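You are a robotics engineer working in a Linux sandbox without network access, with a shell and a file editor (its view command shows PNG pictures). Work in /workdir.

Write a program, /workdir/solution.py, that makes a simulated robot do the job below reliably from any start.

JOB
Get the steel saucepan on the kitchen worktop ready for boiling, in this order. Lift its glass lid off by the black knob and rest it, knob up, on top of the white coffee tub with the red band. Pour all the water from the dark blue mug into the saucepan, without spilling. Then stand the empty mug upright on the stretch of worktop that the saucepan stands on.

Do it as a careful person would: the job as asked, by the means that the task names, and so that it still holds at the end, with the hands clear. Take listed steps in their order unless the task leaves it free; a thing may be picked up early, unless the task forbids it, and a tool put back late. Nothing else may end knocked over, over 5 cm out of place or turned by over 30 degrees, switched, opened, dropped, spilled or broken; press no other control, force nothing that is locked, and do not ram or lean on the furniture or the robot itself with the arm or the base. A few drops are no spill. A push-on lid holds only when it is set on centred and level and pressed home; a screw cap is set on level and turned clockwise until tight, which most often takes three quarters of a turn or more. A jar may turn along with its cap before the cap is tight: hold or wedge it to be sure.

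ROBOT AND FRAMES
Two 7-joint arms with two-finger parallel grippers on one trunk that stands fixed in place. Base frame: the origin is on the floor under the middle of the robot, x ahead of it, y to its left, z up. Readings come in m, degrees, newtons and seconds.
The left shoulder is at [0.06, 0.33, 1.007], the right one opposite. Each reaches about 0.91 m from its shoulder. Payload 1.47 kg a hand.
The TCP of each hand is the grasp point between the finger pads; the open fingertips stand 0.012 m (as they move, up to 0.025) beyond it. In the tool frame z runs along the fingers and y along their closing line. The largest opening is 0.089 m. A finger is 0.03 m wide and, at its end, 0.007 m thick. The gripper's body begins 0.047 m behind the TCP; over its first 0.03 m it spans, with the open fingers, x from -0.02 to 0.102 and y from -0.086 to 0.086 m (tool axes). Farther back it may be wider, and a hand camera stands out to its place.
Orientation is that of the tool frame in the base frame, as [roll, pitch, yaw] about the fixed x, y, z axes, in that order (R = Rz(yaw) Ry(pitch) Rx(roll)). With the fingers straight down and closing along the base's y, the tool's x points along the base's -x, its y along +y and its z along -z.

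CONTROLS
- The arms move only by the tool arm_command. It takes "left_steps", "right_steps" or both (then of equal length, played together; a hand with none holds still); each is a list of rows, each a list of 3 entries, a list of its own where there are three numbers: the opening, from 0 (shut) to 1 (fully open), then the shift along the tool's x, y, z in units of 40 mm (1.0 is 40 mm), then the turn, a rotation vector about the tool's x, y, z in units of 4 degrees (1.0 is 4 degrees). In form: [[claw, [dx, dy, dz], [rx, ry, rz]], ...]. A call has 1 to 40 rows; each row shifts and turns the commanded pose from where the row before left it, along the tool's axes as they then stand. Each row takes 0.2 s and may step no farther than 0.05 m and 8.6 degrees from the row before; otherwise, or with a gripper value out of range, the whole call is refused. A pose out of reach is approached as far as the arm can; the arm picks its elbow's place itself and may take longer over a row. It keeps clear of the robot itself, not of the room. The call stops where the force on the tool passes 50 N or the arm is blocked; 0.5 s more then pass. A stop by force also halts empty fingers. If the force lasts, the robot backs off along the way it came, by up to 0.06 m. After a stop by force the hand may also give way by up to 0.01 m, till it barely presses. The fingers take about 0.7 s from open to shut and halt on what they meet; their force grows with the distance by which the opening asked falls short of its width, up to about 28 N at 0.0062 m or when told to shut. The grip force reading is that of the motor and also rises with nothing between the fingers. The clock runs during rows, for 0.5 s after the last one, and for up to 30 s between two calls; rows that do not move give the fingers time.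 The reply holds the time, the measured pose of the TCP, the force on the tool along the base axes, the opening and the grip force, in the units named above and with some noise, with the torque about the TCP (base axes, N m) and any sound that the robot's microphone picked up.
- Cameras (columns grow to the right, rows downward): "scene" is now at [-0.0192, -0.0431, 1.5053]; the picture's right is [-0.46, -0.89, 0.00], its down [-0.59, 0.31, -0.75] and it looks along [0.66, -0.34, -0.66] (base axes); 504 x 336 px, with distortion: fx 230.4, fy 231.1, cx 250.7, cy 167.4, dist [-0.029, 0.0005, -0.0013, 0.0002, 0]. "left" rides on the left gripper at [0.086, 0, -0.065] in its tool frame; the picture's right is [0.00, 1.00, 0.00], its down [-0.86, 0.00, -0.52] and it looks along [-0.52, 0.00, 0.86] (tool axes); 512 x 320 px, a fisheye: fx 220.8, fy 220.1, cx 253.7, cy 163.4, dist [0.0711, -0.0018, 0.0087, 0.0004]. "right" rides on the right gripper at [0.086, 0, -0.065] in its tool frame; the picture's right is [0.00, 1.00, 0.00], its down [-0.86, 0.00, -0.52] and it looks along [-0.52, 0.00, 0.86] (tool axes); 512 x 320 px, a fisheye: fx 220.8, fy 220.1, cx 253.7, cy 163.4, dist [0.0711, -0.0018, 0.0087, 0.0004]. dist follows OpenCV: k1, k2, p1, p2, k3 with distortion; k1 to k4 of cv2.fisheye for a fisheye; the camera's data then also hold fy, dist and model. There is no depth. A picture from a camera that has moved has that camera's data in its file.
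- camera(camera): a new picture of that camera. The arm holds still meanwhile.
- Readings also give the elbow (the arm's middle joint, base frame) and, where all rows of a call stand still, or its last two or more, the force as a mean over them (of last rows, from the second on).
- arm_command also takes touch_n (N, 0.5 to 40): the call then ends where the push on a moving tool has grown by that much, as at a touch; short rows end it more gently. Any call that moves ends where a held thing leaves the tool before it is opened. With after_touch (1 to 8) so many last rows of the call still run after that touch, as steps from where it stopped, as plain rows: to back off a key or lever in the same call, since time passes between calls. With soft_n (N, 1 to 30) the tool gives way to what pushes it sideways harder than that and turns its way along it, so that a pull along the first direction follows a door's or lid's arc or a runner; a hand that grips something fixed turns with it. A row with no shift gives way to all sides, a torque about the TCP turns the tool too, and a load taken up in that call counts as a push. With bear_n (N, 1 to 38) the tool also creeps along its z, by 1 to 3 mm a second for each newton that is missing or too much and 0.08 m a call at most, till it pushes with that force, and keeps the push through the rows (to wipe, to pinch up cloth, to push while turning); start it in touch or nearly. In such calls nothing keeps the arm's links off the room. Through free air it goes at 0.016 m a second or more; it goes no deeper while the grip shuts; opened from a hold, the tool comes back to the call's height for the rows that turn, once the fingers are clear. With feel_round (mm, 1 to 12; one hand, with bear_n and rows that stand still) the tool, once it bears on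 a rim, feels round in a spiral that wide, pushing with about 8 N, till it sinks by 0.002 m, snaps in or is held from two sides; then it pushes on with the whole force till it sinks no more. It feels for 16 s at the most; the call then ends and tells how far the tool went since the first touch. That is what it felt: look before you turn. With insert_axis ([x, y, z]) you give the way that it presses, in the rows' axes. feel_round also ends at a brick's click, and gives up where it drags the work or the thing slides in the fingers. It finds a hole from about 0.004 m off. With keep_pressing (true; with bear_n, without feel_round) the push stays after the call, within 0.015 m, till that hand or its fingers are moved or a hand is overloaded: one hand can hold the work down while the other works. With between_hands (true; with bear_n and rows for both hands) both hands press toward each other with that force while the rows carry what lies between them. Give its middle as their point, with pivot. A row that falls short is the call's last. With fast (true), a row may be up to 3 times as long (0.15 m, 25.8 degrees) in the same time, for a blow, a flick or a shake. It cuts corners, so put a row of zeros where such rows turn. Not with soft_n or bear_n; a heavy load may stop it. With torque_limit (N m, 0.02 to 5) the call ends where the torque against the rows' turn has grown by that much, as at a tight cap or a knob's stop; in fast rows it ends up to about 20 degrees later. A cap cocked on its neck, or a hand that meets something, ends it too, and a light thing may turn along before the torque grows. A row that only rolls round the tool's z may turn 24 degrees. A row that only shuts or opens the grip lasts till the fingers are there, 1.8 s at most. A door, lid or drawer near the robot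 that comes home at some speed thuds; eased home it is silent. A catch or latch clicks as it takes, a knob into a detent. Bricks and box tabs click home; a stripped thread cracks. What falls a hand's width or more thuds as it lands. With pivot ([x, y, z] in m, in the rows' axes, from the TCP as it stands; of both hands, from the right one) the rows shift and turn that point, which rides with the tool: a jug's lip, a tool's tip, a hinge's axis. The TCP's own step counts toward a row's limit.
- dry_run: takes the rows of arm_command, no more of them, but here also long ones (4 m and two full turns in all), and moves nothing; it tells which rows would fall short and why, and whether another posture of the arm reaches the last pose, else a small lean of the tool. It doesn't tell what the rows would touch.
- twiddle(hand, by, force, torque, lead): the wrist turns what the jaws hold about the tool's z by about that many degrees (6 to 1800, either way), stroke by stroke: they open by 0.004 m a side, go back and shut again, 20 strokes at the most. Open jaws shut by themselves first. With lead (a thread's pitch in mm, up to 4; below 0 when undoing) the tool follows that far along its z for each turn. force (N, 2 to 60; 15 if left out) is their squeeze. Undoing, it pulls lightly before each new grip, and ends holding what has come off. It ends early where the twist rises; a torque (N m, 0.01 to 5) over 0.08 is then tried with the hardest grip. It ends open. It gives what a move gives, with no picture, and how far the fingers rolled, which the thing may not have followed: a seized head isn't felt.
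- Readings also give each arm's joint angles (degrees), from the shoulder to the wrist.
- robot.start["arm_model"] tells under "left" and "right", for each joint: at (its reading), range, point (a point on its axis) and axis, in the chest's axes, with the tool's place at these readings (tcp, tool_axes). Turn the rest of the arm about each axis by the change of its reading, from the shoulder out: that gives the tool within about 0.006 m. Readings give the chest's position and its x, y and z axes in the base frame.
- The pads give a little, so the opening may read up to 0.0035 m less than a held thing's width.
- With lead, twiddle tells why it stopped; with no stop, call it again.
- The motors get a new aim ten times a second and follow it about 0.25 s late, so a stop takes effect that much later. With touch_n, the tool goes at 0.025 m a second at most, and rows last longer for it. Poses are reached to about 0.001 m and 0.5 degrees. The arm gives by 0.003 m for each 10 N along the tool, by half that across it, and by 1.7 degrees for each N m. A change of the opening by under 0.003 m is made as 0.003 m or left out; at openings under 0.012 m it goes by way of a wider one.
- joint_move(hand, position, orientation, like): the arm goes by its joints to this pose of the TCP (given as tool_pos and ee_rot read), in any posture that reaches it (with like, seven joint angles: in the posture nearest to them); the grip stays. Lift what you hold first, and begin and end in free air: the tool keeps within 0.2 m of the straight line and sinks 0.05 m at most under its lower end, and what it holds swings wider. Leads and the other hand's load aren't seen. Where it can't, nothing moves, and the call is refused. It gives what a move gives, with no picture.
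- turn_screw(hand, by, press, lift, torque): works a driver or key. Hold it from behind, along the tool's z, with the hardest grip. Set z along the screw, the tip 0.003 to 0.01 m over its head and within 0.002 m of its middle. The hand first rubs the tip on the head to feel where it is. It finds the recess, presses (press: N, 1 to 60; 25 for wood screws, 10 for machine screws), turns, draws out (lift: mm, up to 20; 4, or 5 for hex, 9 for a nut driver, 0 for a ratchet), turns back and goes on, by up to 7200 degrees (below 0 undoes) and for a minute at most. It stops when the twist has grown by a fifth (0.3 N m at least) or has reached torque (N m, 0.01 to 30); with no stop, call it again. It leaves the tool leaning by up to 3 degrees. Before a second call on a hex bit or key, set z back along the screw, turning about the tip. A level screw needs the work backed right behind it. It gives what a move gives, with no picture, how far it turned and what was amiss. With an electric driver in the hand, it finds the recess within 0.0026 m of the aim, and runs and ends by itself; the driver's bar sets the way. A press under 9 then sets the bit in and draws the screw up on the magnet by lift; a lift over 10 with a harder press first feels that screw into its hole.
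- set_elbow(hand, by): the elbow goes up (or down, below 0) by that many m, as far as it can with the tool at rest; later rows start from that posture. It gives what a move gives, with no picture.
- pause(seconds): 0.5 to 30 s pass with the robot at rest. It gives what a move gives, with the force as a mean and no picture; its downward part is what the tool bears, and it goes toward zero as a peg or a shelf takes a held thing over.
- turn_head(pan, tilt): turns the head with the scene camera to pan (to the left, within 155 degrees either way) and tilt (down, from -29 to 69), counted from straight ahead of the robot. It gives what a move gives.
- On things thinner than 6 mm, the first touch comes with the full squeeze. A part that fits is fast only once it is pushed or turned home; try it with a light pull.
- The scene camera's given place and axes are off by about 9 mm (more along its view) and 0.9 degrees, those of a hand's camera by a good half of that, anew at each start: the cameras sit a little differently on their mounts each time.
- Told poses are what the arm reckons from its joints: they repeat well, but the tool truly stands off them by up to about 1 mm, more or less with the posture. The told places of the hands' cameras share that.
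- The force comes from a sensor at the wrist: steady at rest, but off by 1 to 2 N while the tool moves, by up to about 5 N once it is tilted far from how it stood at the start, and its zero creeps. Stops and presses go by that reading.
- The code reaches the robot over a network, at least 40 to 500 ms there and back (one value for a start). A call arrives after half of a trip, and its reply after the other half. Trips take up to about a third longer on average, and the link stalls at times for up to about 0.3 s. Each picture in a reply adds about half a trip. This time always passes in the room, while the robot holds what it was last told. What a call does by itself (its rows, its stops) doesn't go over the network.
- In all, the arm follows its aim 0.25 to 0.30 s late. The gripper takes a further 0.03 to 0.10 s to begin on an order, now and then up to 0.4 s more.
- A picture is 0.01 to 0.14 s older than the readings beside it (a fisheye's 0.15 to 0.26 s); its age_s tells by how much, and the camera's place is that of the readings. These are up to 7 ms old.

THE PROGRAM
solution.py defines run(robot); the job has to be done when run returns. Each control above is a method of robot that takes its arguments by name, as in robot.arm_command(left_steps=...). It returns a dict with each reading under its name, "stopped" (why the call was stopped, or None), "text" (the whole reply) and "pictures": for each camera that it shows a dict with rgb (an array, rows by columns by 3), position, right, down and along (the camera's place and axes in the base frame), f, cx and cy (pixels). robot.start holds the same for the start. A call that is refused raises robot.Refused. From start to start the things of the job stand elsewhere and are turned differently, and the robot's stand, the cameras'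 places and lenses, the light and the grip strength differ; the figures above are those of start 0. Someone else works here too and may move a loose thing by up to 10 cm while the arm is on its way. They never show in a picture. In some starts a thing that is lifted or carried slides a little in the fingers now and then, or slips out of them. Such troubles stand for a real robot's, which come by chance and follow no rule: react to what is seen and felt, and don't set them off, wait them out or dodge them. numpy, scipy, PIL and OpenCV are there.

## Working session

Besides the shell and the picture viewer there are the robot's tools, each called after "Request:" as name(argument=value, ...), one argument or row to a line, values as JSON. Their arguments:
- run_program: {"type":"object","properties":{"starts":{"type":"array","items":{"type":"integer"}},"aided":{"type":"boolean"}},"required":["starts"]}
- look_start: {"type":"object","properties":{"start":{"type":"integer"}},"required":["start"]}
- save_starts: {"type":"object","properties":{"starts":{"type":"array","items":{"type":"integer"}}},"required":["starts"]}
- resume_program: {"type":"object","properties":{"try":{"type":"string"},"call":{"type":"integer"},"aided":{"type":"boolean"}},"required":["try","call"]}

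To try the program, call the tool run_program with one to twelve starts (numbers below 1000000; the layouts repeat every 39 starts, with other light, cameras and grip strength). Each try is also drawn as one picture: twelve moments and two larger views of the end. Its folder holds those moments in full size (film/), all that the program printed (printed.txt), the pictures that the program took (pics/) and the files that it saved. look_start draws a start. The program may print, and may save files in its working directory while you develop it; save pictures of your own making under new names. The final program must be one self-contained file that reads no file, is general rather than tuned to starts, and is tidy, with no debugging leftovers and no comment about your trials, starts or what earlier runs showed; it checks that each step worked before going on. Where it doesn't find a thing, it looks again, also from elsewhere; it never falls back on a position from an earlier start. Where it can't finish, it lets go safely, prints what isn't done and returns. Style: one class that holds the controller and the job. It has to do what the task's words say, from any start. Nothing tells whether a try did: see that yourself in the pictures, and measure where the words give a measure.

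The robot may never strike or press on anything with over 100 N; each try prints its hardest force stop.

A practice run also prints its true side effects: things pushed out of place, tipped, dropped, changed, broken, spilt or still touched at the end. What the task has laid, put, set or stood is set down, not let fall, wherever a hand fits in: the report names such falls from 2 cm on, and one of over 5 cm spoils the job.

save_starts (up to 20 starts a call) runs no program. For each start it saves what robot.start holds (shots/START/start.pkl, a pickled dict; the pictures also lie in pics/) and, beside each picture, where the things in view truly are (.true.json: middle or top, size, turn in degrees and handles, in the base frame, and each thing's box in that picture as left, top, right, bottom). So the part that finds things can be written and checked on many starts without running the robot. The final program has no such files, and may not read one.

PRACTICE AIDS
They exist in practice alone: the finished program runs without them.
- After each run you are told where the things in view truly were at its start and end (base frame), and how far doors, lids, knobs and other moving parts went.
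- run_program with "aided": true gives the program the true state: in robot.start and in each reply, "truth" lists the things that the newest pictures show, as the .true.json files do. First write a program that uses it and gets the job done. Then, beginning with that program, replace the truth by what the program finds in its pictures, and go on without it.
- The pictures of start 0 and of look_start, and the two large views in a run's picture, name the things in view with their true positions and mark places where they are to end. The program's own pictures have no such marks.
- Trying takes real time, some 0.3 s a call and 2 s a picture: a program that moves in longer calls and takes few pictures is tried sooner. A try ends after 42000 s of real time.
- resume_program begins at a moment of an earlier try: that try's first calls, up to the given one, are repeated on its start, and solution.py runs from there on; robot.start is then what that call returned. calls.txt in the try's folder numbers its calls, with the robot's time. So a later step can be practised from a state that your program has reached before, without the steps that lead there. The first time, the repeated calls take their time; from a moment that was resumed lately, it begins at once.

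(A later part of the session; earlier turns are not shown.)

```bash
cd /workdir && cat src/e_job.py | head -420
```

```text
# ---------------------------------------------------------------- the job

FINDERS = {"pan": find_pan, "tub": find_tub, "mug": find_mug}
LOOKOUTS = [(np.array(place), aim(azimuth, pitch)) for place, azimuth, pitch in (
    ((0.36, -0.25, 1.18), 0, 45), ((0.40, -0.36, 1.20), 15, 28), ((0.43, -0.22, 1.20), 0, 25),
    ((0.44, -0.06, 1.20), -25, 30), ((0.44, -0.02, 1.25), 0, 35), ((0.44, -0.17, 1.27), -15, 40),
    ((0.37, -0.43, 1.22), 5, 35))]
WORK_AREA = np.array([0.64, -0.23]), 0.36
LOOKOUT_POSTURE = [0, -50, 5, 140, 0, 40, 0]
HOME = np.array([0.51, -0.06, 1.24]), aim(-10, 60)
HOME_POSTURE = np.array([-2, -3, 39, 83, -19, 78, 48])
LEFT_PARKING = np.array([0.32, 0.33, 1.27])
OVER_PAN_Z = side_grasp((MUG_RIM_Z + MUG_LIFT) * UP, 0)[0][2]
KNOB_OPENING = 0.75
ATTEMPTS = 12
UNDONE = {"lid": "the lid is not on the tub", "water": "the water is not poured", "mug": "the mug is not stood down"}


class SaucepanJob:
    """Controls the robot and does the job. A step that fails raises RuntimeError and is tried afresh."""

    def __init__(self, robot):
        self.robot = robot
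        self.readings = dict(robot.start)
        self.grip = 1.0
        self.mount = None        # how the hand's camera really sits
        self.scene = {}          # where the things last were seen
        self.sightings = []      # views, each with where the mug then stood
        self.lid_axis = UP
        self.handle = None       # azimuth of the mug's handle
        self.held = None         # "lid" or "mug"
        self.hold = None         # its point and axis, in tool axes
        self.first_hold = None   # the same as it was taken
        self.held_handle = None  # the points of the held mug's handle, in tool axes
        self.held_width = None
        self.rest = None         # where its point, and with what tool axes, it can be put down
        self.full_weight = -np.inf
        self.done = dict.fromkeys(UNDONE, False)

    # ---- moving

    def pose(self, hand="right"):
        return (np.array(self.readings[hand + "_tool_pos"]),
                Rotation.from_euler("xyz", self.readings[hand + "_ee_rot"], degrees=True).as_matrix())

    def rows(self, poses, hand="right"):
        rows = []
        for (place, axes), (next_place, next_axes) in zip([self.pose(hand)] + poses, poses):
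            turn = Rotation.from_matrix(axes.T @ next_axes).as_rotvec(degrees=True)
            rows.append([self.grip if hand == "right" else 1.0,
                         (axes.T @ (next_place - place) / 0.04).tolist(), (turn / 4).tolist()])
        return rows

    def follow(self, poses, touch=None, hand="right"):
        """Plays the poses, one a row, and lets the arm settle. With touch (N), tells whether it met something."""
        poses = poses + [poses[-1]] * 2
        options = {} if touch is None else {"touch_n": touch}
        for first in range(0, len(poses), 40):
            reply = self.robot.arm_command(**{hand + "_steps": self.rows(poses[first:first + 40], hand)}, **options)
            self.readings.update(reply)
            if DEBUG: self.log(reply)
            if self.slipped() or "left the tool" in (reply["stopped"] or ""):
                raise RuntimeError(f"the {self.held} slipped out of the fingers")
            if reply["stopped"] and touch is not None:
                return True
            if reply["stopped"]:
                raise RuntimeError("the arm was stopped: " + reply["stopped"])
        place, axes = self.pose(hand)
        if np.linalg.norm(place - poses[-1][0]) > 0.008 or np.trace(axes.T @ poses[-1][1]) < 2.995:
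            raise RuntimeError("the arm fell short of a pose")
        return False

    def move(self, *goals, gently=False):
        """Goes straight from goal to goal; a held thing is carried slowly."""
        step, turn = (0.008, 2) if gently else {None: (0.04, 7), "lid": (0.02, 4), "mug": (0.016, 4)}[self.held]
        poses = [self.pose()]
        for goal in goals:
            poses += between(poses[-1], goal, step, turn, eased=bool(self.held))
        self.follow(poses[1:])

    def feel(self, goal, force):
        """Goes slowly toward goal and tells whether something was touched on the way."""
        return self.follow(between(self.pose(), goal, 0.005, 2), touch=force)

    def body(self):
        """The points of the hand and of what it holds, in tool axes."""
        points = [hand_points(self.width())]
        if self.held:
            point, axis = self.hold
            points.append(placed(thing_points(self.held, np.zeros(3)), (point, tipping(UP, axis))))
        if self.held == "mug":
            points.append(self.held_handle)
        return np.vstack(points)

    def travel(self, goal, lowest=0.0):
        """Goes to goal, rising first as far as it takes to pass over the things, and at least to lowest."""
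        start, body = self.pose(), self.body()

        def room(poses):
            return clearance(self.scene, np.vstack([placed(body, pose) for pose in poses]), [self.held])

        wanted = min(0.02, room([start, goal]) - 0.002)
        lowest = max(lowest, min(start[0][2], goal[0][2]))
        for z in [lowest, *np.arange(lowest + 0.015, 1.24, 0.015)]:
            up, over = (shifted(pose, max(0, z - pose[0][2]) * UP) for pose in (start, goal))
            if room(between(up, over, 0.015, 4)) >= wanted:
                self.move(up, over, goal)
                return
        raise RuntimeError("there is no clear way for the hand")

    def repose(self, pose, posture):
        """Goes by the joints to pose, in the posture nearest to the given one."""
        orientation = Rotation.from_matrix(pose[1]).as_euler("xyz", degrees=True)
        self.readings.update(self.robot.joint_move(hand="right", position=pose[0].tolist(),
                                                   orientation=orientation.tolist(), like=posture))
        if DEBUG: self.log(self.readings)

    def go_home(self):
        """Goes to free air and there unwinds the arm in small hops, so that its elbow does not wander."""
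        self.travel(HOME)
        angles = np.array(self.readings["right_joint angles"])
        hops = int(abs(HOME_POSTURE - angles).max() / 30)
        for posture in np.linspace(angles, HOME_POSTURE, hops + 1)[1:]:
            with contextlib.suppress(self.robot.Refused):
                self.repose(HOME, posture.tolist())

    def width(self):
        return self.readings["right_gripper_width"]

    def slipped(self):
        return self.held is not None and self.width() < self.held_width - 0.012

    def set_grip(self, grip):
        self.grip = grip
        self.readings.update(self.robot.arm_command(right_steps=[[grip, [0, 0, 0], [0, 0, 0]]] * 3))

    def weigh(self):
        """The load on the tool (N), with the sensor's offset in it."""
        self.readings.update(self.robot.pause(seconds=0.6))
        return -self.readings["right_ft_force"][2]

    # ---- looking

    def picture(self):
        return self.robot.camera(camera="right")["pictures"]["right"]

    def look(self):
        return make_view(self.picture(), self.mount, self.pose(), self.width())

    def find_all(self, views):
        """Notes whichever of the things these views show."""
        lid = find_lid(views, *WORK_AREA, [PAN_RIM_Z + KNOB_OVER_RING + 0.001])
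        for name, point in (("lid", lid and lid[0]), ("pan", lid and at_height(lid[0], PAN_RIM_Z)),
                            ("tub", find_tub(views, *WORK_AREA)), ("mug", find_mug(views, *WORK_AREA))):
            if point is not None:
                self.scene[name] = point
        if "mug" in self.scene:
            self.sightings += [(view, self.scene["mug"]) for view in views]

    def survey(self):
        """Parks the left arm, learns how the right hand's camera sits, and finds the things."""
        left = self.pose("left")
        self.follow(between(left, (LEFT_PARKING, left[1]), 0.04, 7), hand="left")
        self.repose(LOOKOUTS[0], LOOKOUT_POSTURE)
        shots = []
        for lookout in LOOKOUTS:
            self.move(lookout)
            shots.append((self.picture(), self.pose()))
            if len(shots) >= 4:
                self.mount = find_mount([picture for picture, _ in shots], self.pose())
            if self.mount is not None:
                self.find_all([make_view(picture, self.mount, pose, FULL_OPENING) for picture, pose in shots[-4:]])
            if set(SHAPES) <= set(self.scene):
                return
        raise RuntimeError("not seen: " + ", ".join(sorted(set(SHAPES) - set(self.scene))))

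    def seek(self, name, find):
        """Looks from one lookout after another until find makes the thing out in the newest views."""
        self.go_home()
        views = []
        for lookout in LOOKOUTS:
            self.travel(lookout)
            views.append(self.look())
            found = find(views[-3:], *WORK_AREA) if len(views) >= 3 else None
            if found is not None:
                return found
        raise RuntimeError(f"the {name} is not to be seen")

    def see(self, name, view):
        """Finds a thing in one view, near where it last was, and notes its place; tells how far it has moved."""
        old = self.scene[name]
        if name == "lid":
            point, axis = find_lid([view], old, 0.12, [old[2]]) or (None, None)
        else:
            point = FINDERS[name]([view], old, 0.13)
        if point is None:
            raise RuntimeError(f"the {name} is not where it was")
        if name == "lid":
            self.lid_axis = axis if angle_between(axis, UP) > 4 else UP
            if level_distance(old, self.scene["pan"]) < 0.01:
                self.scene["pan"] = at_height(point, PAN_RIM_Z)
        self.scene[name] = point
        if DEBUG: print("see", name, point)
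        return np.linalg.norm(point - old)

    def renew(self, name, view):
        """Like see, but looks round for a thing that this view does not show."""
        try:
            return self.see(name, view)
        except RuntimeError:
            self.scene[name] = self.seek(name, FINDERS[name])
            return np.inf

    # ---- taking and putting down

    def take(self, name, grasp, standoff, opening, widths, stray):
        """Grips a thing. grasp() is the pose for its newest place; it may be found stray away from the plan."""
        planned = self.scene[name]
        self.grip = opening
        for _ in range(3):
            self.travel(backed_off(grasp(), standoff))
            moved = self.see(name, self.look())
            if np.linalg.norm(self.scene[name] - planned) > stray:
                raise RuntimeError(f"the {name} has been moved")
            if moved < 0.012:
                break
        self.move(backed_off(grasp(), standoff - 0.015))
        try:
            if self.feel(grasp(), 4):
                raise RuntimeError(f"the hand met something on its way to the {name}")
            self.check_between_fingers(name)
            self.set_grip(0.0)
            if not widths[0] < self.width() < widths[1]:
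                raise RuntimeError(f"the fingers missed the {name}")
        except RuntimeError:
            self.set_grip(opening)
            self.move(backed_off(self.pose(), standoff))
            raise
        place, axes = self.pose()
        self.rest = self.scene[name], axes
        self.held, self.held_width = name, self.width()
        self.hold = axes.T @ (self.scene[name] - place), axes.T @ (self.lid_axis if name == "lid" else UP)
        self.first_hold = self.hold
        if name == "mug":
            self.held_handle = (handle_points(self.scene["mug"], self.handle) - place) @ axes

    def check_between_fingers(self, name):
        """Makes sure by a last look that the thing has stayed where the hand now is."""
        found = self.fit_held(name, self.look(), self.scene[name], self.lid_axis if name == "lid" else UP)
        if found is None or np.linalg.norm(found[0] - self.scene[name]) > 0.008:
            raise RuntimeError(f"the {name} is not between the fingers")

    def fit_held(self, name, view, point, axis):
        if name == "lid":
            return fit_lid([view], point, np.array([0.005, 0.005, 0.002]))
        return fit_held_mug(view, point, axis, self.pose()[1][:, 1])

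    def measure_hold(self):
        """Sees how the held thing now lies in the fingers, since it may slide; gives the view."""
        view, (place, axes) = self.look(), self.pose()
        found = self.fit_held(self.held, view, place + axes @ self.hold[0], axes @ self.hold[1])
        if found is None:
            raise RuntimeError(f"the {self.held} is not to be made out in the hand")
        self.hold = axes.T @ (found[0] - place), axes.T @ found[1]
        if DEBUG: print("hold", self.hold[0] * 1000, angle_between(found[1], UP))
        return view

    def holding_at(self, point, axes):
        """The tool pose, turned about like axes, in which the held thing is upright with its point there."""
        axes = tipping(axes @ self.hold[1], UP) @ axes
        return point - axes @ self.hold[0], axes

    def put_down(self, goal, opening, standoff, force=3):
        """Lowers the held thing from just above goal until it stands, and lets go.

        The open hand first returns to where it took the thing, which may have slid onto a finger, and then draws back.
        """
        if not self.feel(shifted(goal, -0.012 * UP), force):
            raise RuntimeError(f"the {self.held} did not come to rest where it should")
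        point = at_height(placed(self.hold[0], self.pose()), placed(self.hold[0], goal)[2])
        self.scene[self.held], self.hold, self.held = point, self.first_hold, None
        self.set_grip(opening)
        free = self.holding_at(point, self.pose()[1])
        self.move(free, backed_off(free, standoff), gently=True)

    def put_back(self):
        """Stands the held thing on its resting place, lowering it by feel since it may have slid."""
        self.move(shifted(self.pose(), 0.02 * UP), gently=True)
        with contextlib.suppress(RuntimeError):
            self.measure_hold()
        goal = self.holding_at(*self.rest)
        self.travel(shifted(goal, np.clip(self.pose()[0][2] - goal[0][2], 0.02, MUG_SLIDE) * UP))
        self.put_down(goal, 1.0, SIDE_STANDOFF)

    def recover(self):
        """After a failed step: puts down what is still held, and opens the hand once it is empty."""
        for _ in range(3):
            if self.held and not self.slipped():
                try:
                    self.put_back()
                except RuntimeError as trouble:
                    print("While putting back:", trouble)
        if self.slipped():
            self.held = None
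            self.move(shifted(self.pose(), np.clip(1.16 - self.pose()[0][2], 0, 0.1) * UP))
        if not self.held:
            self.set_grip(1.0)

    def insist(self, step):
        """Repeats a step until it tells that it is done. It is told whether it has just failed."""
        failed = False
        for _ in range(ATTEMPTS):
            try:
                if step(failed):
                    return
                failed = False
            except (RuntimeError, self.robot.Refused) as trouble:
                print("Trying again:", trouble)
                failed = True
                self.recover()
                if self.held:
                    raise
        raise RuntimeError("too many attempts")

    # ---- the lid

    def lid_step(self, again):
        """Tells whether the lid lies level and centred on the tub; if it does not, carries it there."""
        self.done["lid"] = False
        if again:
            heights = np.arange(WORKTOP_Z + 0.03, TUB_TOP_Z + 0.07, 0.007)
            self.scene["lid"], self.lid_axis = self.seek("lid", lambda *search: find_lid(*search, heights))
            self.renew("tub", self.look())
        elif level_distance(self.scene["lid"], self.scene["tub"]) < TUB_R:
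            self.look_at_tub()
        off = self.scene["lid"] - self.scene["tub"] - KNOB_OVER_FOOT * UP
        if DEBUG: print("lid off", off, self.lid_axis)
        self.done["lid"] = np.hypot(*off[:2]) < 0.018 and abs(off[2]) < 0.01 and angle_between(self.lid_axis, UP) < 10
        if not self.done["lid"]:
            self.carry_lid()
        return self.done["lid"]

    def carry_lid(self):
        """Takes the lid by its knob, looks where the tub now is, and lowers the lid onto it by feel."""
        on_tub = self.scene["tub"] + KNOB_OVER_FOOT * UP
        for azimuth, pitch in ((-10, 32), (0, 32), (5, 24), (10, 16), (-30, 32), (-45, 45), (20, 45), (0, 60)):
            def grasp():
                return knob_grasp(self.scene["lid"], self.lid_axis, azimuth, pitch)

            if (in_reach(shifted(knob_grasp(on_tub, UP, azimuth, pitch), 0.025 * UP))
                    and hand_room(self.scene, grasp(), KNOB_STANDOFF, 0.05, ["lid"]) > 0.005):
                break
        else:
            raise RuntimeError("the lid or the tub is out of reach")
        self.take("lid", grasp, KNOB_STANDOFF, KNOB_OPENING, (0.028, 0.042), 0.13)
        self.move(shifted(self.pose(), HOVER * UP), gently=True)
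        self.measure_hold()
        axes = aim(azimuth, pitch)
        gap = level_distance(self.scene["lid"], on_tub)
        if gap > TUB_R:
            # The nearer the tub, the lower the lid has to be for the red band to show over it.
            z = np.interp(gap, (0.16, 0.26), (PAN_RIM_Z + KNOB_OVER_RING + HOVER, on_tub[2] + 0.025))
            self.travel(self.holding_at(at_height(self.scene["lid"], z), axes))
            self.see("tub", self.look())
            on_tub = self.scene["tub"] + KNOB_OVER_FOOT * UP
        self.travel(self.holding_at(on_tub + 0.025 * UP, axes))
        self.measure_hold()
        self.move(self.holding_at(on_tub + 0.018 * UP, axes), gently=True)
        self.put_down(self.holding_at(on_tub, axes), KNOB_OPENING, KNOB_STANDOFF, 4)

    def look_at_tub(self):
        """Sees from the front where the tub and the lid on it are."""
        self.grip = 1.0
        self.travel((self.scene["tub"] + 0.09 * UP - 0.18 * heading(-15), aim(-15, 25)))
        view = self.look()
        self.see("tub", view)
        self.scene["lid"] = at_height(self.scene["lid"], TUB_TOP_Z + KNOB_OVER_FOOT)
        self.see("lid", view)

    # ---- the mug

    def look_down_on_mug(self):
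        """Finds the mug, its handle, the worktop's edge and the clutter round it from straight above."""
        for azimuth in (-15, -15, 10, -40):
            place = at_height(self.scene["mug"], 1.18) - 0.035 * heading(azimuth)
            poses = [(place, aim(azimuth, pitch)) for pitch in (55, 45, 35, 25)]
            self.travel(next((pose for pose in poses if in_reach(pose)), poses[-1]))
            view = self.look()
            if self.renew("mug", view) > 0.03:
                continue
            mug = self.scene["mug"]
            self.handle = find_handle(view, mug)
            edge = self.scene.get("edge") or find_front_edge(view, mug, [self.scene["pan"], self.scene["tub"]])
            if self.handle is not None and edge is not None:
                self.scene["edge"] = edge
                self.sightings.append((view, mug))
                clutter = find_clutter(self.sightings, mug)
                self.scene["clutter"] = KDTree(clutter[depth_inside(self.scene, clutter) > 0])
                return view
        raise RuntimeError("the mug's handle or the worktop's edge is not to be seen")

    def turn_mug(self):
        """Takes the mug from above and turns it, just off the worktop, so that a finger can pass through its handle."""
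        mug = self.scene["mug"]
        plan = plan_turn(self.scene, mug, self.handle, 45) or plan_turn(self.scene, mug, self.handle, 55)
        if plan is None:
            raise RuntimeError("there is no room to take the mug")
        spot, (first, last) = plan
        if DEBUG: print("turn", plan)
        self.take("mug", lambda: top_grasp(self.scene["mug"], first), TOP_STANDOFF, 1.0, (0.068, 0.084), 0.008)
        lifted = shifted(self.pose(), 0.008 * UP)
        place, axes = shifted(lifted, (spot - mug) * [1, 1, 0])
        self.move(lifted, (place, axes), gently=True)
        self.move((place, spin(UP, last - first) @ axes))
        self.put_down(shifted(self.pose(), -0.008 * UP), 1.0, TOP_STANDOFF)

    def mug_step(self, again):
        """Turns the mug if it has to, else pours from it and stands it down; tells when all that is done."""
        if again:
            self.go_home()
```

```bash
cd /workdir && sed -n 420,530p src/e_job.py; cat dev/build.sh dev/ed.py dev/dbg_head.py dev/dbg_tail.py dev/sum.py dev/p3.py
```

```text
            self.go_home()
        view = self.look_down_on_mug()
        mug = self.scene["mug"]
        if self.done["water"] and depth_inside(self.scene, mug) > MUG_FOOT_R:
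            self.done["mug"] = level_distance(mug, self.scene["pan"]) < 0.26
        if self.done["mug"]:
            return True
        self.renew("pan", view)
        merits = side_merits(self.scene, mug, self.handle, side_rooms(self.scene, mug), 9)
        if not np.isfinite(merits.max()):
            self.turn_mug()
            self.go_home()
            return False
        azimuth = SIDE_AZIMUTHS[np.argmax(merits)]
        if DEBUG: print("side", azimuth, wrap(self.handle - azimuth))
        self.take("mug", lambda: side_grasp(self.scene["mug"], azimuth), SIDE_STANDOFF, 1.0, (0.068, 0.084), 0.008)
        self.move(shifted(self.pose(), HOVER * UP), gently=True)
        self.measure_hold()
        self.hover_by_pan()
        if not self.done["water"]:
            poses = self.plan_pour()
            self.full_weight = max(self.full_weight, self.weigh())
            self.pour(self.aim_pour(poses))
            self.hover_by_pan(OVER_PAN_Z)
            lighter = self.full_weight - self.weigh()
            if DEBUG: print("lighter", lighter, self.full_weight)
            if lighter < 0.15:
                raise RuntimeError("the mug has not grown lighter")
            self.done["water"] = True
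        goal = self.holding_at(*self.rest)
        self.move(shifted(goal, 0.012 * UP), gently=True)
        self.put_down(goal, 1.0, SIDE_STANDOFF)
        return False

    def hover_by_pan(self, lowest=0.0):
        """Brings the mug over a free place by the pan, just clear of the worktop."""
        stand = plan_stand(self.scene, self.rest[0])
        if stand is None:
            raise RuntimeError("there is no free place for the mug")
        spot, axes = stand[0], aim(stand[1], 0)
        self.travel(self.holding_at(spot + HOVER * UP, axes), lowest)
        self.rest = spot, axes
        self.measure_hold()

    def plan_pour(self):
        """Pouring poses that the arm can follow and that keep clear of the other things."""
        rim, axis = self.hold
        if rim @ axis < 0.03 or rim[2] - (rim @ axis) * axis[2] > 0.015:
            raise RuntimeError("the mug has slid too far in the fingers to pour from it")
        pan, body = self.scene["pan"], self.body()
        for offset in (-12, 0, -25, 12):
            poses = pouring_poses(pan, azimuth_of(pan - SHOULDER) + offset, self.hold, body)
            swept = np.vstack([placed(body, pose) for pose in poses[::9] + [peeking_pose(pan, poses)]])
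            if (clearance(self.scene, swept, ["mug", "pan"]) > 0.01
                    and not self.robot.dry_run(right_steps=self.rows(poses[::9])).get("right hand would fall short")):
                return poses
        raise RuntimeError("there is no room to pour")

    def aim_pour(self, poses):
        """Tips the mug a little, looks past it at whether the pan is still there, and renews the pouring poses."""
        for _ in range(3):
            self.travel(peeking_pose(self.scene["pan"], poses), OVER_PAN_Z)
            view = self.measure_hold()
            place, axes = self.pose()
            view["light"] = behind_mug(view, "light", place + axes @ self.hold[0], axes @ self.hold[1])
            moved = self.see("pan", view)
            poses = self.plan_pour()
            if moved < 0.015:
                return poses
        raise RuntimeError("the pan does not stay in its place")

    def pour(self, poses):
        """Empties the held mug into the pan in one even turn, brisk enough that no water runs down its side."""
        self.move(poses[PEEK_TILT])
        try:
            self.follow(poses[PEEK_TILT + 3::3])
            self.robot.pause(seconds=2)
            self.measure_hold()
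            if angle_between(self.pose()[1] @ self.hold[1], UP) < 100:
                raise RuntimeError("the mug has not tipped far enough")
        finally:
            if not self.slipped():
                reached = np.argmax([np.trace(self.pose()[1].T @ axes) for _, axes in poses])
                self.follow([shifted(pose, 0.005 * UP) for pose in poses[reached::-5]])

    # ---- the whole

    def log(self, reply):
        r = self.readings
        print("%.0f" % r["time_s"], r["right_tool_pos"], "F", r["right_ft_force"], "w", r["right_gripper_width"],
              [int(a) for a in r["right_joint angles"]], "E", np.round(r["right_elbow"], 2), (reply.get("stopped") or "")[:60], file=LOG)

    def run(self):
        try:
            self.survey()
            for step in (self.lid_step, self.mug_step, self.lid_step):
                self.insist(step)
            self.travel(HOME)
        except (RuntimeError, self.robot.Refused) as trouble:
            print("Giving up:", trouble)
        undone = [UNDONE[name] for name, done in self.done.items() if not done]
        print("Not done: " + "; ".join(undone) if undone else "Done.")


def run(robot):
    SaucepanJob(robot).run()
#!/bin/bash
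# build.sh dev|final
cd /workdir/src
if [ "$1" = final ]; then cat a_head.py b_vision.py c_find.py d_plan.py e_job.py | python ../dev/strip.py > ../solution.py
else cat a_head.py ../dev/dbg_head.py b_vision.py c_find.py d_plan.py e_job.py ../dev/dbg_tail.py > ../solution.py; fi
python -m py_compile ../solution.py && wc -l ../solution.py
def sub(f,a,b,n=1):
    s=open('/workdir/src/'+f).read(); assert s.count(a)>=1,(f,a); open('/workdir/src/'+f,'w').write(s.replace(a,b) if n==0 else s.replace(a,b,n))
def block(f,a,b,new):
    s=open('/workdir/src/'+f).read(); i=s.index(a); j=s.index(b,i); open('/workdir/src/'+f,'w').write(s[:i]+new+s[j:])
import builtins, pickle, traceback
LOG = open("log.txt", "w", buffering=1)
np.set_printoptions(precision=4, suppress=True, linewidth=170, legacy="1.25")
def print(*a, file=None):
    builtins.print(*a, file=LOG)
    if file is None and a and isinstance(a[0], str) and a[0][:4] in ("Tryi", "Givi", "Not ", "Done", "Whil"): builtins.print(*a)
_look = SaucepanJob.look
SHOTS = []
def look(self):
    p = self.picture(); SHOTS.append((p, self.mount, self.pose(), self.width(), dict((k, v) for k, v in self.scene.items() if k != "clutter"), self.held, self.hold, traceback.extract_stack()[-2].name))
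    print("LOOK", len(SHOTS) - 1, SHOTS[-1][-1], "t=%.0f" % self.readings["time_s"])
    return make_view(p, self.mount, self.pose(), self.width())
SaucepanJob.look = look
def run(robot):
    try: SaucepanJob(robot).run()
    finally: pickle.dump(SHOTS, open("shots.pkl", "wb"))
import sys,glob,re
for pat in sys.argv[1:]:
  for d in sorted(glob.glob('/workdir/runs/'+pat+'*')):
    try: L=open(d+'/log.txt').read()
    except: continue
    f=lambda r:[float(x) for x in re.findall(r,L)]
    lid=[max(eval(x)) for x in re.findall(r'  lid \[.*?\] (\[.*?\])',L)]
    pan=[re.findall(r'\), ([\d.]+)\)',x)[:2] for x in re.findall(r'  pan .*',L)]
    hm=f(r'held mug \[.*?\] ([\d.]+)'); tub=f(r'tub \[.*?\] \[.*?\] ([\d.]+)'); tubs=f(r'tub \[.*?\] \[([\d.]+)')
    holds=[round(float(x)) for x in re.findall(r'hold \[ *(-?[\d.]+)',L)]
    ez=min(f(r'E \[ *\S+ +\S+ +([\d.]+)'))
    print(d.split('/')[-1],'lid %.2f'%min(lid),'tub %.2f/%.2f'%(min(tubs),min(tub)),'hm %.2f'%min(hm or [0]),'pan',' '.join('/'.join(p) for p in pan[:3]),'lighter',[round(x,1) for x in f(r'lighter (\S+)')],holds,'Ez',ez,re.findall(r'side (.*)',L),re.findall(r'turn .*\), \((.*)\)\)',L))
import t
from t import *
def layout(s):
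    T={}
    for c in ['scene','right','left']:
        for q in json.load(open(f'/workdir/shots/{s}/pics/000_{c}.true.json'))['things']: T[q['name']]=q
    pan=at_height(T['saucepan lid']['centre'],PAN_RIM_Z); tub=at_height(T['coffee tub']['centre'],TUB_TOP_Z); m=T['mug']
    mug=at_height(np.array(m['centre'])-0.0195*heading(m['yaw']),MUG_RIM_Z)
    cup=np.vstack([at_height(pan+[.269,.297,0],z)+r*spokes(30) for z,r in((.94,.032),(.965,.034),(.99,.036),(1.015,.038))])
    return dict(pan=pan,tub=tub,lid=tub+KNOB_OVER_FOOT*UP,mug=mug,clutter=KDTree(cup),edge=(pan-.121*heading(-45),heading(-45))),m['yaw']
def solve(sc,h):
    mug=sc['mug']; o=''
    for n in range(5):
        rooms=side_rooms(sc,mug); m=side_merits(sc,mug,h,rooms,9)
        if np.isfinite(m.max()):
            az=SIDE_AZIMUTHS[m.argmax()]; r=plan_stand(sc,mug)
            return o+f'side {az} off {wrap(h-az):.0f} room {rooms[m.argmax()]:.3f} '+('NO STAND' if r is None else f'stand {level_distance(r[0],sc["pan"]):.3f} d{depth_inside(sc,r[0]):.3f} az {r[1]}')
        st=plan_turn(sc,mug,h,45) or plan_turn(sc,mug,h,55)
        if st is None: return o+'NO PLAN '
        sp,st=st; o+=f'turn {st[0]}->{st[1]} by {level_distance(sp,mug):.3f} '; h=wrap(h+st[1]-st[0]); mug=sc['mug']=sp
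    return o+'NO END'
if __name__=='__main__':
  for s in range(39):
    sc,h=layout(s); t0=time.time(); o=solve(sc,h)
    print(s,h,o,f'{time.time()-t0:.1f}')
  rng=np.random.default_rng(0); n=0
  for k in range(60):
    s=rng.integers(39); sc,h=layout(s); sc['mug']=m=sc['mug']+heading(rng.uniform(0,360))*rng.uniform(0,.1); h=rng.uniform(-180,180)
    if depth_inside(sc,m)<.02 or clearance(sc,np.vstack([thing_points('mug',m),handle_points(m,h)]),['mug'])<.008: continue
    n+=1; o=solve(sc,h)
    if 'NO' in o: print(s,round(h),np.round([(m-sc['pan'])@heading(a) for a in(-135,-45)],3),level_distance(m,sc['tub']).round(3),o)
  print(n)
```

```bash
cd /workdir && cat src/b_vision.py src/c_find.py
```

```text
# ---------------------------------------------------------------- pictures

def camera_of(picture, mount):
    """A picture's camera, corrected by mount: a shift and a rotation vector in its own axes."""
    axes = np.array([picture["right"], picture["down"], picture["along"]])
    return {"at": np.array(picture["position"]) + mount[:3] @ axes,
            "axes": Rotation.from_rotvec(mount[3:]).as_matrix().T @ axes,
            "focal": np.array([picture["f"], picture["fy"]]),
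            "middle": np.array([picture["cx"], picture["cy"]]),
            "lens": np.r_[picture["dist"][3::-1], 1.0]}


def project(camera, points):
    """The pixels at which the fisheye shows these points."""
    local = (points - camera["at"]) @ camera["axes"].T
    off_axis = np.hypot(local[..., 0], local[..., 1]) + 1e-12
    angle = np.arctan2(off_axis, local[..., 2])
    scale = angle * np.polyval(camera["lens"], angle ** 2) / off_axis
    return camera["middle"] + camera["focal"] * local[..., :2] * scale[..., None]


def pixel_values(image, pixels):
    return map_coordinates(image, [pixels[..., 1], pixels[..., 0]], order=1, cval=np.nan)


def seen(view, channel, points):
    """What a channel of the view shows at these points; NaN where they are out of sight."""
    return pixel_values(view[channel], project(view, points))


def make_view(picture, mount, tool, opening):
    """The camera with its picture as channels, in which plain grey worktop is about zero."""
    view = camera_of(picture, mount)
    rgb = cv2.GaussianBlur(picture["rgb"].astype(np.float32), (0, 0), 0.6) + 6
    rows, columns = np.indices(rgb.shape[:2])
    columns, rows = columns - view["middle"][0], rows - view["middle"][1]
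    hidden = ((np.hypot(columns, rows) > 252) | (rows > 142)).astype(np.uint8)
    for box in finger_boxes(opening):
        corners = tool[0] + np.array(list(itertools.product(*box))) @ tool[1].T
        cv2.fillConvexPoly(hidden, cv2.convexHull(project(view, corners).astype(np.int32)), 1)
    hidden = cv2.dilate(hidden, np.ones((5, 5), np.uint8)) > 0
    greyish = ~hidden & (rgb.min(axis=2) > 0.7 * rgb.max(axis=2)) & (rgb.min(axis=2) > 40)
    rgb /= np.median(rgb[greyish], axis=0) if greyish.any() else rgb.mean()
    rgb[hidden] = np.nan
    red, green, blue = np.log(rgb).transpose(2, 0, 1)
    view.update(grey=rgb.mean(axis=2), light=np.log(rgb.mean(axis=2)), white=rgb.min(axis=2),
                red=red - np.maximum(green, blue), blue=blue - red,
                colour=np.log(rgb.max(axis=2) / rgb.min(axis=2)))
    return view


def behind_mug(view, channel, rim, axis):
    """A channel of the view with the mug blanked out."""
    outline = np.vstack([0.045 * spokes(16) + z * UP for z in (0.003, -MUG_HEIGHT)])
    pixels = project(view, placed(outline, (rim, tipping(UP, axis))))
    return cv2.fillConvexPoly(view[channel].copy(), cv2.convexHull(pixels.astype(np.int32)), np.nan)


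def edge_normals(camera, points, tangents, outward):
    """The pixels of outline points and the outline's outward normals there."""
    pixels = project(camera, points)
    normals = unit(project(camera, points + 1e-4 * tangents) - pixels)[:, ::-1] * [1, -1]
    away = project(camera, points + 1e-4 * outward) - pixels
    return pixels, normals * np.sign(np.sum(normals * away, axis=1))[:, None]


def nearest_edges(image, pixels, normals, reach, rise):
    """The steepest step along each normal, and its height. rise: +1 brighter outside, -1 darker, 0 either."""
    offsets = np.arange(-reach - 0.75, reach + 0.8, 0.25)
    profile = pixel_values(image, pixels[:, None] + normals[:, None] * offsets[:, None])
    steps = profile[:, 6:] - profile[:, :-6]
    rise = np.reshape(rise, (-1, 1))
    steps = np.nan_to_num(np.where(rise == 0, abs(steps), rise * steps))
    best = np.argmax(steps * (1 - 0.5 * (offsets[3:-3] / reach) ** 2), axis=1)
    heights = np.where(np.isnan(profile).any(axis=1), np.nan, steps[np.arange(len(best)), best])
    return pixels + normals * offsets[best + 3, None], heights


def finger_outline():
    """Points on the edges of the open fingers that the camera sees, with tangents and outward directions."""
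    points, tangents, outward = [], [], []
    for s in (-1, 1):
        y = s * FULL_OPENING / 2
        for a, b, count, out in (
                ((0.0141, y + s * 0.003, 0.0118), (0.0141, y + s * 0.0065, 0.0118), 4, (0, 0, 1)),
                ((0.011, y, 0.0107), (-0.011, y, 0.0107), 10, (0, -s, 0)),
                ((-0.0141, y, 0.007), (-0.0141, y, -0.016), 10, (0, -s, 0)),
                ((0.0141, y + s * 0.0085, 0.008), (0.0141, y + s * 0.0085, 0.0), 5, (0, s, 0)),
                ((0.0141, y + s * 0.0095, -0.007), (0.0141, y + s * 0.0095, -0.017), 5, (0, s, 0))):
            points += list(np.linspace(a, b, count))
            tangents += [np.subtract(b, a)] * count
            outward += [out] * count
    return np.array(points), unit(np.array(tangents)), np.array(outward, float)


def find_mount(pictures, tool):
    """How the camera really sits, from the open fingers in the mean of pictures; the last was taken at tool."""
    image = np.mean([picture["rgb"].mean(axis=2) for picture in pictures], axis=0)
    image = np.log(cv2.GaussianBlur(image, (0, 0), 0.6) + 60)
    points, tangents, outward = (part @ tool[1].T for part in finger_outline())
    points += tool[0]
    told = camera_of(pictures[-1], np.zeros(6))
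    normals = edge_normals(told, points, tangents, outward)[1]
    shifts = grid((0, 0), 0.018, 0.0012, np.arange(-0.024, 0.025, 0.003)).reshape(-1, 3)
    pixels = project(told, points - (shifts @ told["axes"])[:, None])
    contrast = pixel_values(image, pixels + 3 * normals) - pixel_values(image, pixels - 3 * normals)
    mount = np.r_[shifts[np.argmax(np.nansum(contrast, axis=1))], 0, 0, 0]
    doubt = np.repeat([0.02, 0.014], 3)
    for reach in (5, 3, 2):
        pixels, normals = edge_normals(camera_of(pictures[-1], mount), points, tangents, outward)
        edges, heights = nearest_edges(image, pixels, normals, reach, 1)
        sharp = heights > 0.02

        def misses(x):
            return np.sum((project(camera_of(pictures[-1], x), points) - edges) * normals, axis=1)[sharp]

        mount = mount + least_squares(lambda change: np.r_[misses(mount + change), (mount + change) / doubt],
                                      np.zeros(6), loss="soft_l1", x_scale=0.001).x
    return mount if np.sum(abs(misses(mount)) < 1) > 0.75 * len(points) else None


def fit_circles(views, channel, circles, guess, reaches, doubt=0.05):
    """Moves a model's parameters until its circles lie on edges in the views.

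    circles(parameters) lists (middle, axis, radius, rise, arc); arc is +1 for the side near the camera,
    -1 for the far side, 0 for all of it. doubt is how far each parameter may stray from the guess.
    Returns the parameters and the share of the visible outline that has an edge on it.
    """
    def outline(x):
        parts = []
        for middle, axis, radius, rise, arc in circles(x):
            out = spokes(60) @ tipping(UP, axis).T
            parts.append((middle + radius * out, np.cross(unit(axis), out), out, np.full(60, rise), np.full(60, arc)))
        return [np.concatenate(part) for part in zip(*parts)]

    x = guess = np.array(guess, float)
    for reach in reaches:
        points, tangents, outward, rise, arc = outline(x)
        matches, visible = [], 0
        for view in views:
            pixels, normals = edge_normals(view, points, tangents, outward)
            edges, heights = nearest_edges(view[channel], pixels, normals, reach, rise)
            usable = ~np.isnan(heights) & (arc * np.sum(outward * unit(view["at"] - points), axis=1) >= 0)
            visible += usable.sum()
            matches.append((view, edges, normals, usable & (heights > 0.05)))

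        def misses(y):
            moved = outline(y)[0]
            return np.concatenate([np.sum((project(view, moved) - edges) * normals, axis=1)[found]
                                   for view, edges, normals, found in matches])

        x = x + least_squares(lambda change: np.r_[misses(x + change) * 4 / reach, (x + change - guess) / doubt],
                              np.zeros(len(x)), loss="cauchy", x_scale=0.01).x
    return x, np.sum(abs(misses(x)) < 1.2) / max(visible, 25)


def peaks(places, scores, count, floor):
    """The places of the highest local maxima of scores, best first."""
    top = (scores == maximum_filter(scores, 7)) & (scores > floor)
    return places[top][np.argsort(-scores[top])[:count]]


def evidence(values, limit):
    """The mean of values along the last axis, each capped at limit, with unseen ones as zero."""
    return np.nan_to_num(np.clip(values, -limit, limit)).mean(axis=-1) / limit


def ring_step(view, channel, places, inner, outer, count=20):
    """How much brighter the channel is on an inner than on an outer circle round each place."""
    return (seen(view, channel, places[..., None, :] + inner * spokes(count))
            - seen(view, channel, places[..., None, :] + outer * spokes(count)))


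def facing(view, places, radius, z):
    """Points at height z on the side of upright cylinders that faces the camera."""
    toward = np.degrees(np.arctan2(view["at"][1] - places[..., 1], view["at"][0] - places[..., 0]))
    return places[..., None, :] * [1, 1, 0] + z * UP + radius * heading(toward[..., None] + np.linspace(-50, 50, 5))


def middle_value(values):
    values = np.array(values)[~np.isnan(values)]
    return np.median(values) if len(values) else np.nan


# ---------------------------------------------------------------- finding the things

def axis_of(parameters):
    return unit(np.array([parameters[3], parameters[4], 1.0]))


def lid_circles(x):
    knob, axis = x[:3], axis_of(x)
    ring = knob - KNOB_OVER_RING * axis
    return [(knob + 0.004 * axis, axis, KNOB_R - 0.001, 1, -1), (knob - 0.004 * axis, axis, KNOB_R - 0.001, 1, 1),
            (ring, axis, LID_GLASS_R, 1, 0), (ring - 0.002 * axis, axis, LID_R, 0, 0)]


def fit_lid(views, knob, slack):
    """The knob's middle and the lid's axis, given about where the knob is; None if no lid is there."""
    knob = fit_circles(views, "grey", lambda x: lid_circles(np.r_[x, 0, 0])[:2], knob, (6, 3, 2), slack)[0]
    leans = grid((0, 0), 0.75, 0.03, [1.0])[:, :, 0]
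    axes = unit(leans)[..., None, :]
    out = unit(spokes(40) - axes * np.sum(spokes(40) * axes, axis=-1, keepdims=True))
    rings = [knob - KNOB_OVER_RING * axes + radius * out
             for radius in (LID_GLASS_R - 0.002, LID_GLASS_R + 0.002, LID_R - 0.003, LID_R + 0.002)]
    scores = 0
    for view in views:
        glass, steel, rim, beyond = (seen(view, "light", ring) for ring in rings)
        scores = scores + evidence(steel - glass, 0.3) + evidence(abs(rim - beyond), 0.3)
    fits = [fit_circles(views, "grey", lid_circles, np.r_[knob, lean[:2]], (3, 2, 2), np.r_[slack, 0.05, 0.05])
            for lean in [UP, *peaks(leans, scores, 2, 0)]]
    x, share = max(fits, key=lambda fit: fit[1])
    if DEBUG: print("  lid", x, [round(f[1], 2) for f in fits])
    return (x[:3], axis_of(x)) if share > 0.6 else None


def find_lid(views, near, reach, heights):
    """Looks for a dark knob at one of these heights with the lid's steel ring round it."""
    places = grid(near, reach, 0.004, heights)
    shades = np.array([seen(view, "light", places) for view in views])
    dark = np.sum(shades < -0.45, axis=0) >= min(2, len(views))
    scores = np.zeros(dark.shape)
    for view in views:
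        steps = -ring_step(view, "light", places[dark], 0.009, 0.025, 8)
        scores[dark] += (evidence(steps, 0.6) + evidence(np.sort(steps, axis=-1)[:, :2], 0.6)) / 2 / len(views)
    slack = np.array([0.01, 0.01, 0.001 if len(heights) == 1 else 0.01])
    for knob in peaks(places, scores, 4, 0.3):
        if DEBUG: print("  knob", knob, scores[(places == knob).all(-1)])
        lid = fit_lid(views, knob, slack)
        if lid:
            return lid
    return None


def tub_circles(x):
    return [(at_height(x, TUB_TOP_Z), UP, TUB_R - 0.001, -1, -1),
            (at_height(x, BAND_HIGH_Z), UP, BAND_R + 0.0025, -1, 1),
            (at_height(x, BAND_LOW_Z), UP, BAND_R - 0.002, 1, 1)]


def find_tub(views, near, reach):
    """Looks for a red band with white below it; gives the middle of the tub's top."""
    places = grid(near, reach, 0.005, [TUB_TOP_Z])[:, :, 0]
    scores = 0
    for view in views:
        band = np.fmin(*(seen(view, "red", facing(view, places, BAND_R, BAND_LOW_Z + dz)) for dz in (0.008, 0.026)))
        wall = seen(view, "white", facing(view, places, BAND_R - 0.002, BAND_LOW_Z - 0.010))
        top = seen(view, "white", places[..., None, :] + 0.055 * spokes(8))
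        scores = scores + evidence(np.minimum(band / 0.8, wall), 1) * (2 + evidence(top - 0.8, 0.3)) / (3 * len(views))
    for place in peaks(places, scores, 3, 0.3):
        x, share = fit_circles(views, "white", tub_circles, place[:2], (8, 5, 3, 2))
        if DEBUG: print("  tub", x, scores[(places == place).all(-1)], share)
        if share > 0.45:
            return at_height(x, TUB_TOP_Z)
    return None


def find_mug(views, near, reach):
    """Looks for an upright mug, white inside and dark blue outside; gives the middle of its rim."""
    places = grid(near, reach, 0.0025, [MUG_RIM_Z])[:, :, 0]
    scores = np.mean([evidence(ring_step(view, "light", places, MUG_INNER_R - 0.004, MUG_R - 0.001), 0.5)
                      for view in views], axis=0)
    for place in peaks(places, scores, 4, 0.3):
        x, share = fit_circles(views, "grey", lambda x: [(x, UP, MUG_INNER_R, -1, 0)], place, (4, 2, 2),
                               np.array([0.01, 0.01, 0.001]))
        light = middle_value([seen(view, "light", facing(view, x, MUG_R - 0.001, x[2] - 0.004)) for view in views])
        blue = middle_value([seen(view, "blue", x + (MUG_R - 0.001) * spokes(24)) for view in views])
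        if DEBUG: print("  mug", x, scores[(places == place).all(-1)], share, light, blue)
        if share > 0.6 and light < -0.25 and blue > 0.02:
            return x
    return None


def fit_held_mug(view, rim, axis, closing):
    """The rim's middle and the axis of the mug in the hand, where it may have slid or swung; None if unseen."""
    ahead = unit(np.cross(closing, axis))
    frame = np.column_stack([ahead, np.cross(axis, ahead), axis])
    tries = np.stack(np.meshgrid(np.arange(-0.02, 0.031, 0.0015), 0, np.arange(-MUG_SLIDE, 0.017, 0.0015),
                                 np.arange(-0.5, 0.51, 0.1), 0), axis=-1).squeeze()
    axes = unit(tries[..., 3:] @ frame.T[:2] + axis)[..., None, :]
    out = spokes(24) @ frame.T
    out = unit(out - axes * np.sum(out * axes, axis=-1, keepdims=True))
    inside, on_rim = (seen(view, "light", rim + (tries[..., :3] @ frame.T)[..., None, :] + radius * out)
                      for radius in (MUG_INNER_R - 0.002, MUG_R - 0.001))
    scores = evidence(inside - on_rim, 0.8) - 0.25 * abs(tries[..., 3])

    def circles(x):
        return [(rim + frame @ x[:3], frame @ axis_of(x), MUG_INNER_R, -1, 0)]

    fits = [fit_circles([view], "grey", circles, guess, (6, 4, 2, 2)) for guess in peaks(tries, scores, 4, -1)]
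    x, share = max(fits, key=lambda fit: fit[1] - 0.5 * abs(fit[0][3]))
    if DEBUG: print("  held mug", x, share)
    return circles(x)[0][:2] if share > 0.6 else None


def find_pan(views, near, reach):
    """Looks for the two edges of the open pan's steel rim; gives its middle.

    Steps are averaged along the arc before they count, which cancels the worktop's speckle.
    """
    places = grid(near, reach, 0.002, [PAN_RIM_Z])[:, :, 0]
    scores = 0
    for view, radius in itertools.product(views, (PAN_INNER_R, PAN_R)):
        steps = ring_step(view, "light", places, radius - 0.002, radius + 0.002, 72)
        in_sight = np.maximum(np.mean(~np.isnan(steps), axis=-1), 0.4)
        steps = uniform_filter1d(np.nan_to_num(np.clip(steps, -0.3, 0.3)), 7, mode="wrap")
        scores = scores + evidence(abs(steps), 0.15) / in_sight / (2 * len(views))
    if DEBUG: print("  pan", [(p[:2], round(float(scores[(places == p).all(-1)][0]), 2)) for p in peaks(places, scores, 3, 0.2)])
    return next(iter(peaks(places, scores, 1, 0.68)), None)


def find_handle(view, mug):
    """The azimuth at which a dark bar stands out from the mug, seen from above; None if there is none."""
    spans = np.linspace((0.047, 0.018), (0.072, 0.026), 8)
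    out = heading(AZIMUTHS)[:, None]
    points = mug + spans[:, :1] * out - spans[:, 1:] * UP
    aside = 0.011 * unit(np.cross(points - view["at"], out))
    left, on, right = (seen(view, "light", points + s * aside) for s in (-1, 0, 1))
    scores = evidence(np.minimum(left, right) - on, 0.7)
    return AZIMUTHS[np.argmax(scores)] if scores.max() > 0.3 else None


def find_front_edge(view, mug, others):
    """The worktop's edge near the mug, seen from above, as a point on it and the inward direction."""
    depths = np.arange(0.0, 0.25, 0.003)
    inward = heading(AZIMUTHS)[:, None, None]
    along = np.cross(inward, UP) * np.linspace(-0.14, 0.14, 36)[:, None]
    points = at_height(mug, WORKTOP_Z) - depths[:, None, None] * inward + along
    steps = seen(view, "red", points - 0.005 * inward) - seen(view, "red", points + 0.005 * inward)
    scores = evidence(steps, 0.15)
    for thing in others:
        scores[np.sum((thing - points[:, :, 0]) * inward[:, 0], axis=-1) < 0.03] = 0
    i, j = np.unravel_index(np.argmax(scores), scores.shape)
    if DEBUG: print("  edge", AZIMUTHS[i], depths[j], scores[i, j], np.sort(scores[abs(wrap(AZIMUTHS - AZIMUTHS[i])) > 15].ravel())[-1])
    return (points[i, j].mean(axis=0), inward[i, 0, 0]) if scores[i, j] > 0.2 else None


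def find_clutter(sightings, near):
    """Points over the worktop that look strongly coloured in every view, as does the worktop under them.

    sightings pairs each view with where the mug then stood, since it hides what lies behind it.
    """
    places = grid(near, 0.27, 0.006, WORKTOP_Z + np.array([0.003, 0.03, 0.055, 0.08, 0.105]))
    colours = np.array([pixel_values(behind_mug(view, "colour", mug, UP), project(view, places))
                        for view, mug in sightings])
    filled = (np.sum(colours > 0.75, axis=0) >= 2) & ~np.any(colours <= 0.3, axis=0)
    filled = minimum_filter(filled, (2, 2, 1))
    return places[filled & maximum_filter(filled[:, :, :1], (5, 5, 1))]


DEBUG = True
```

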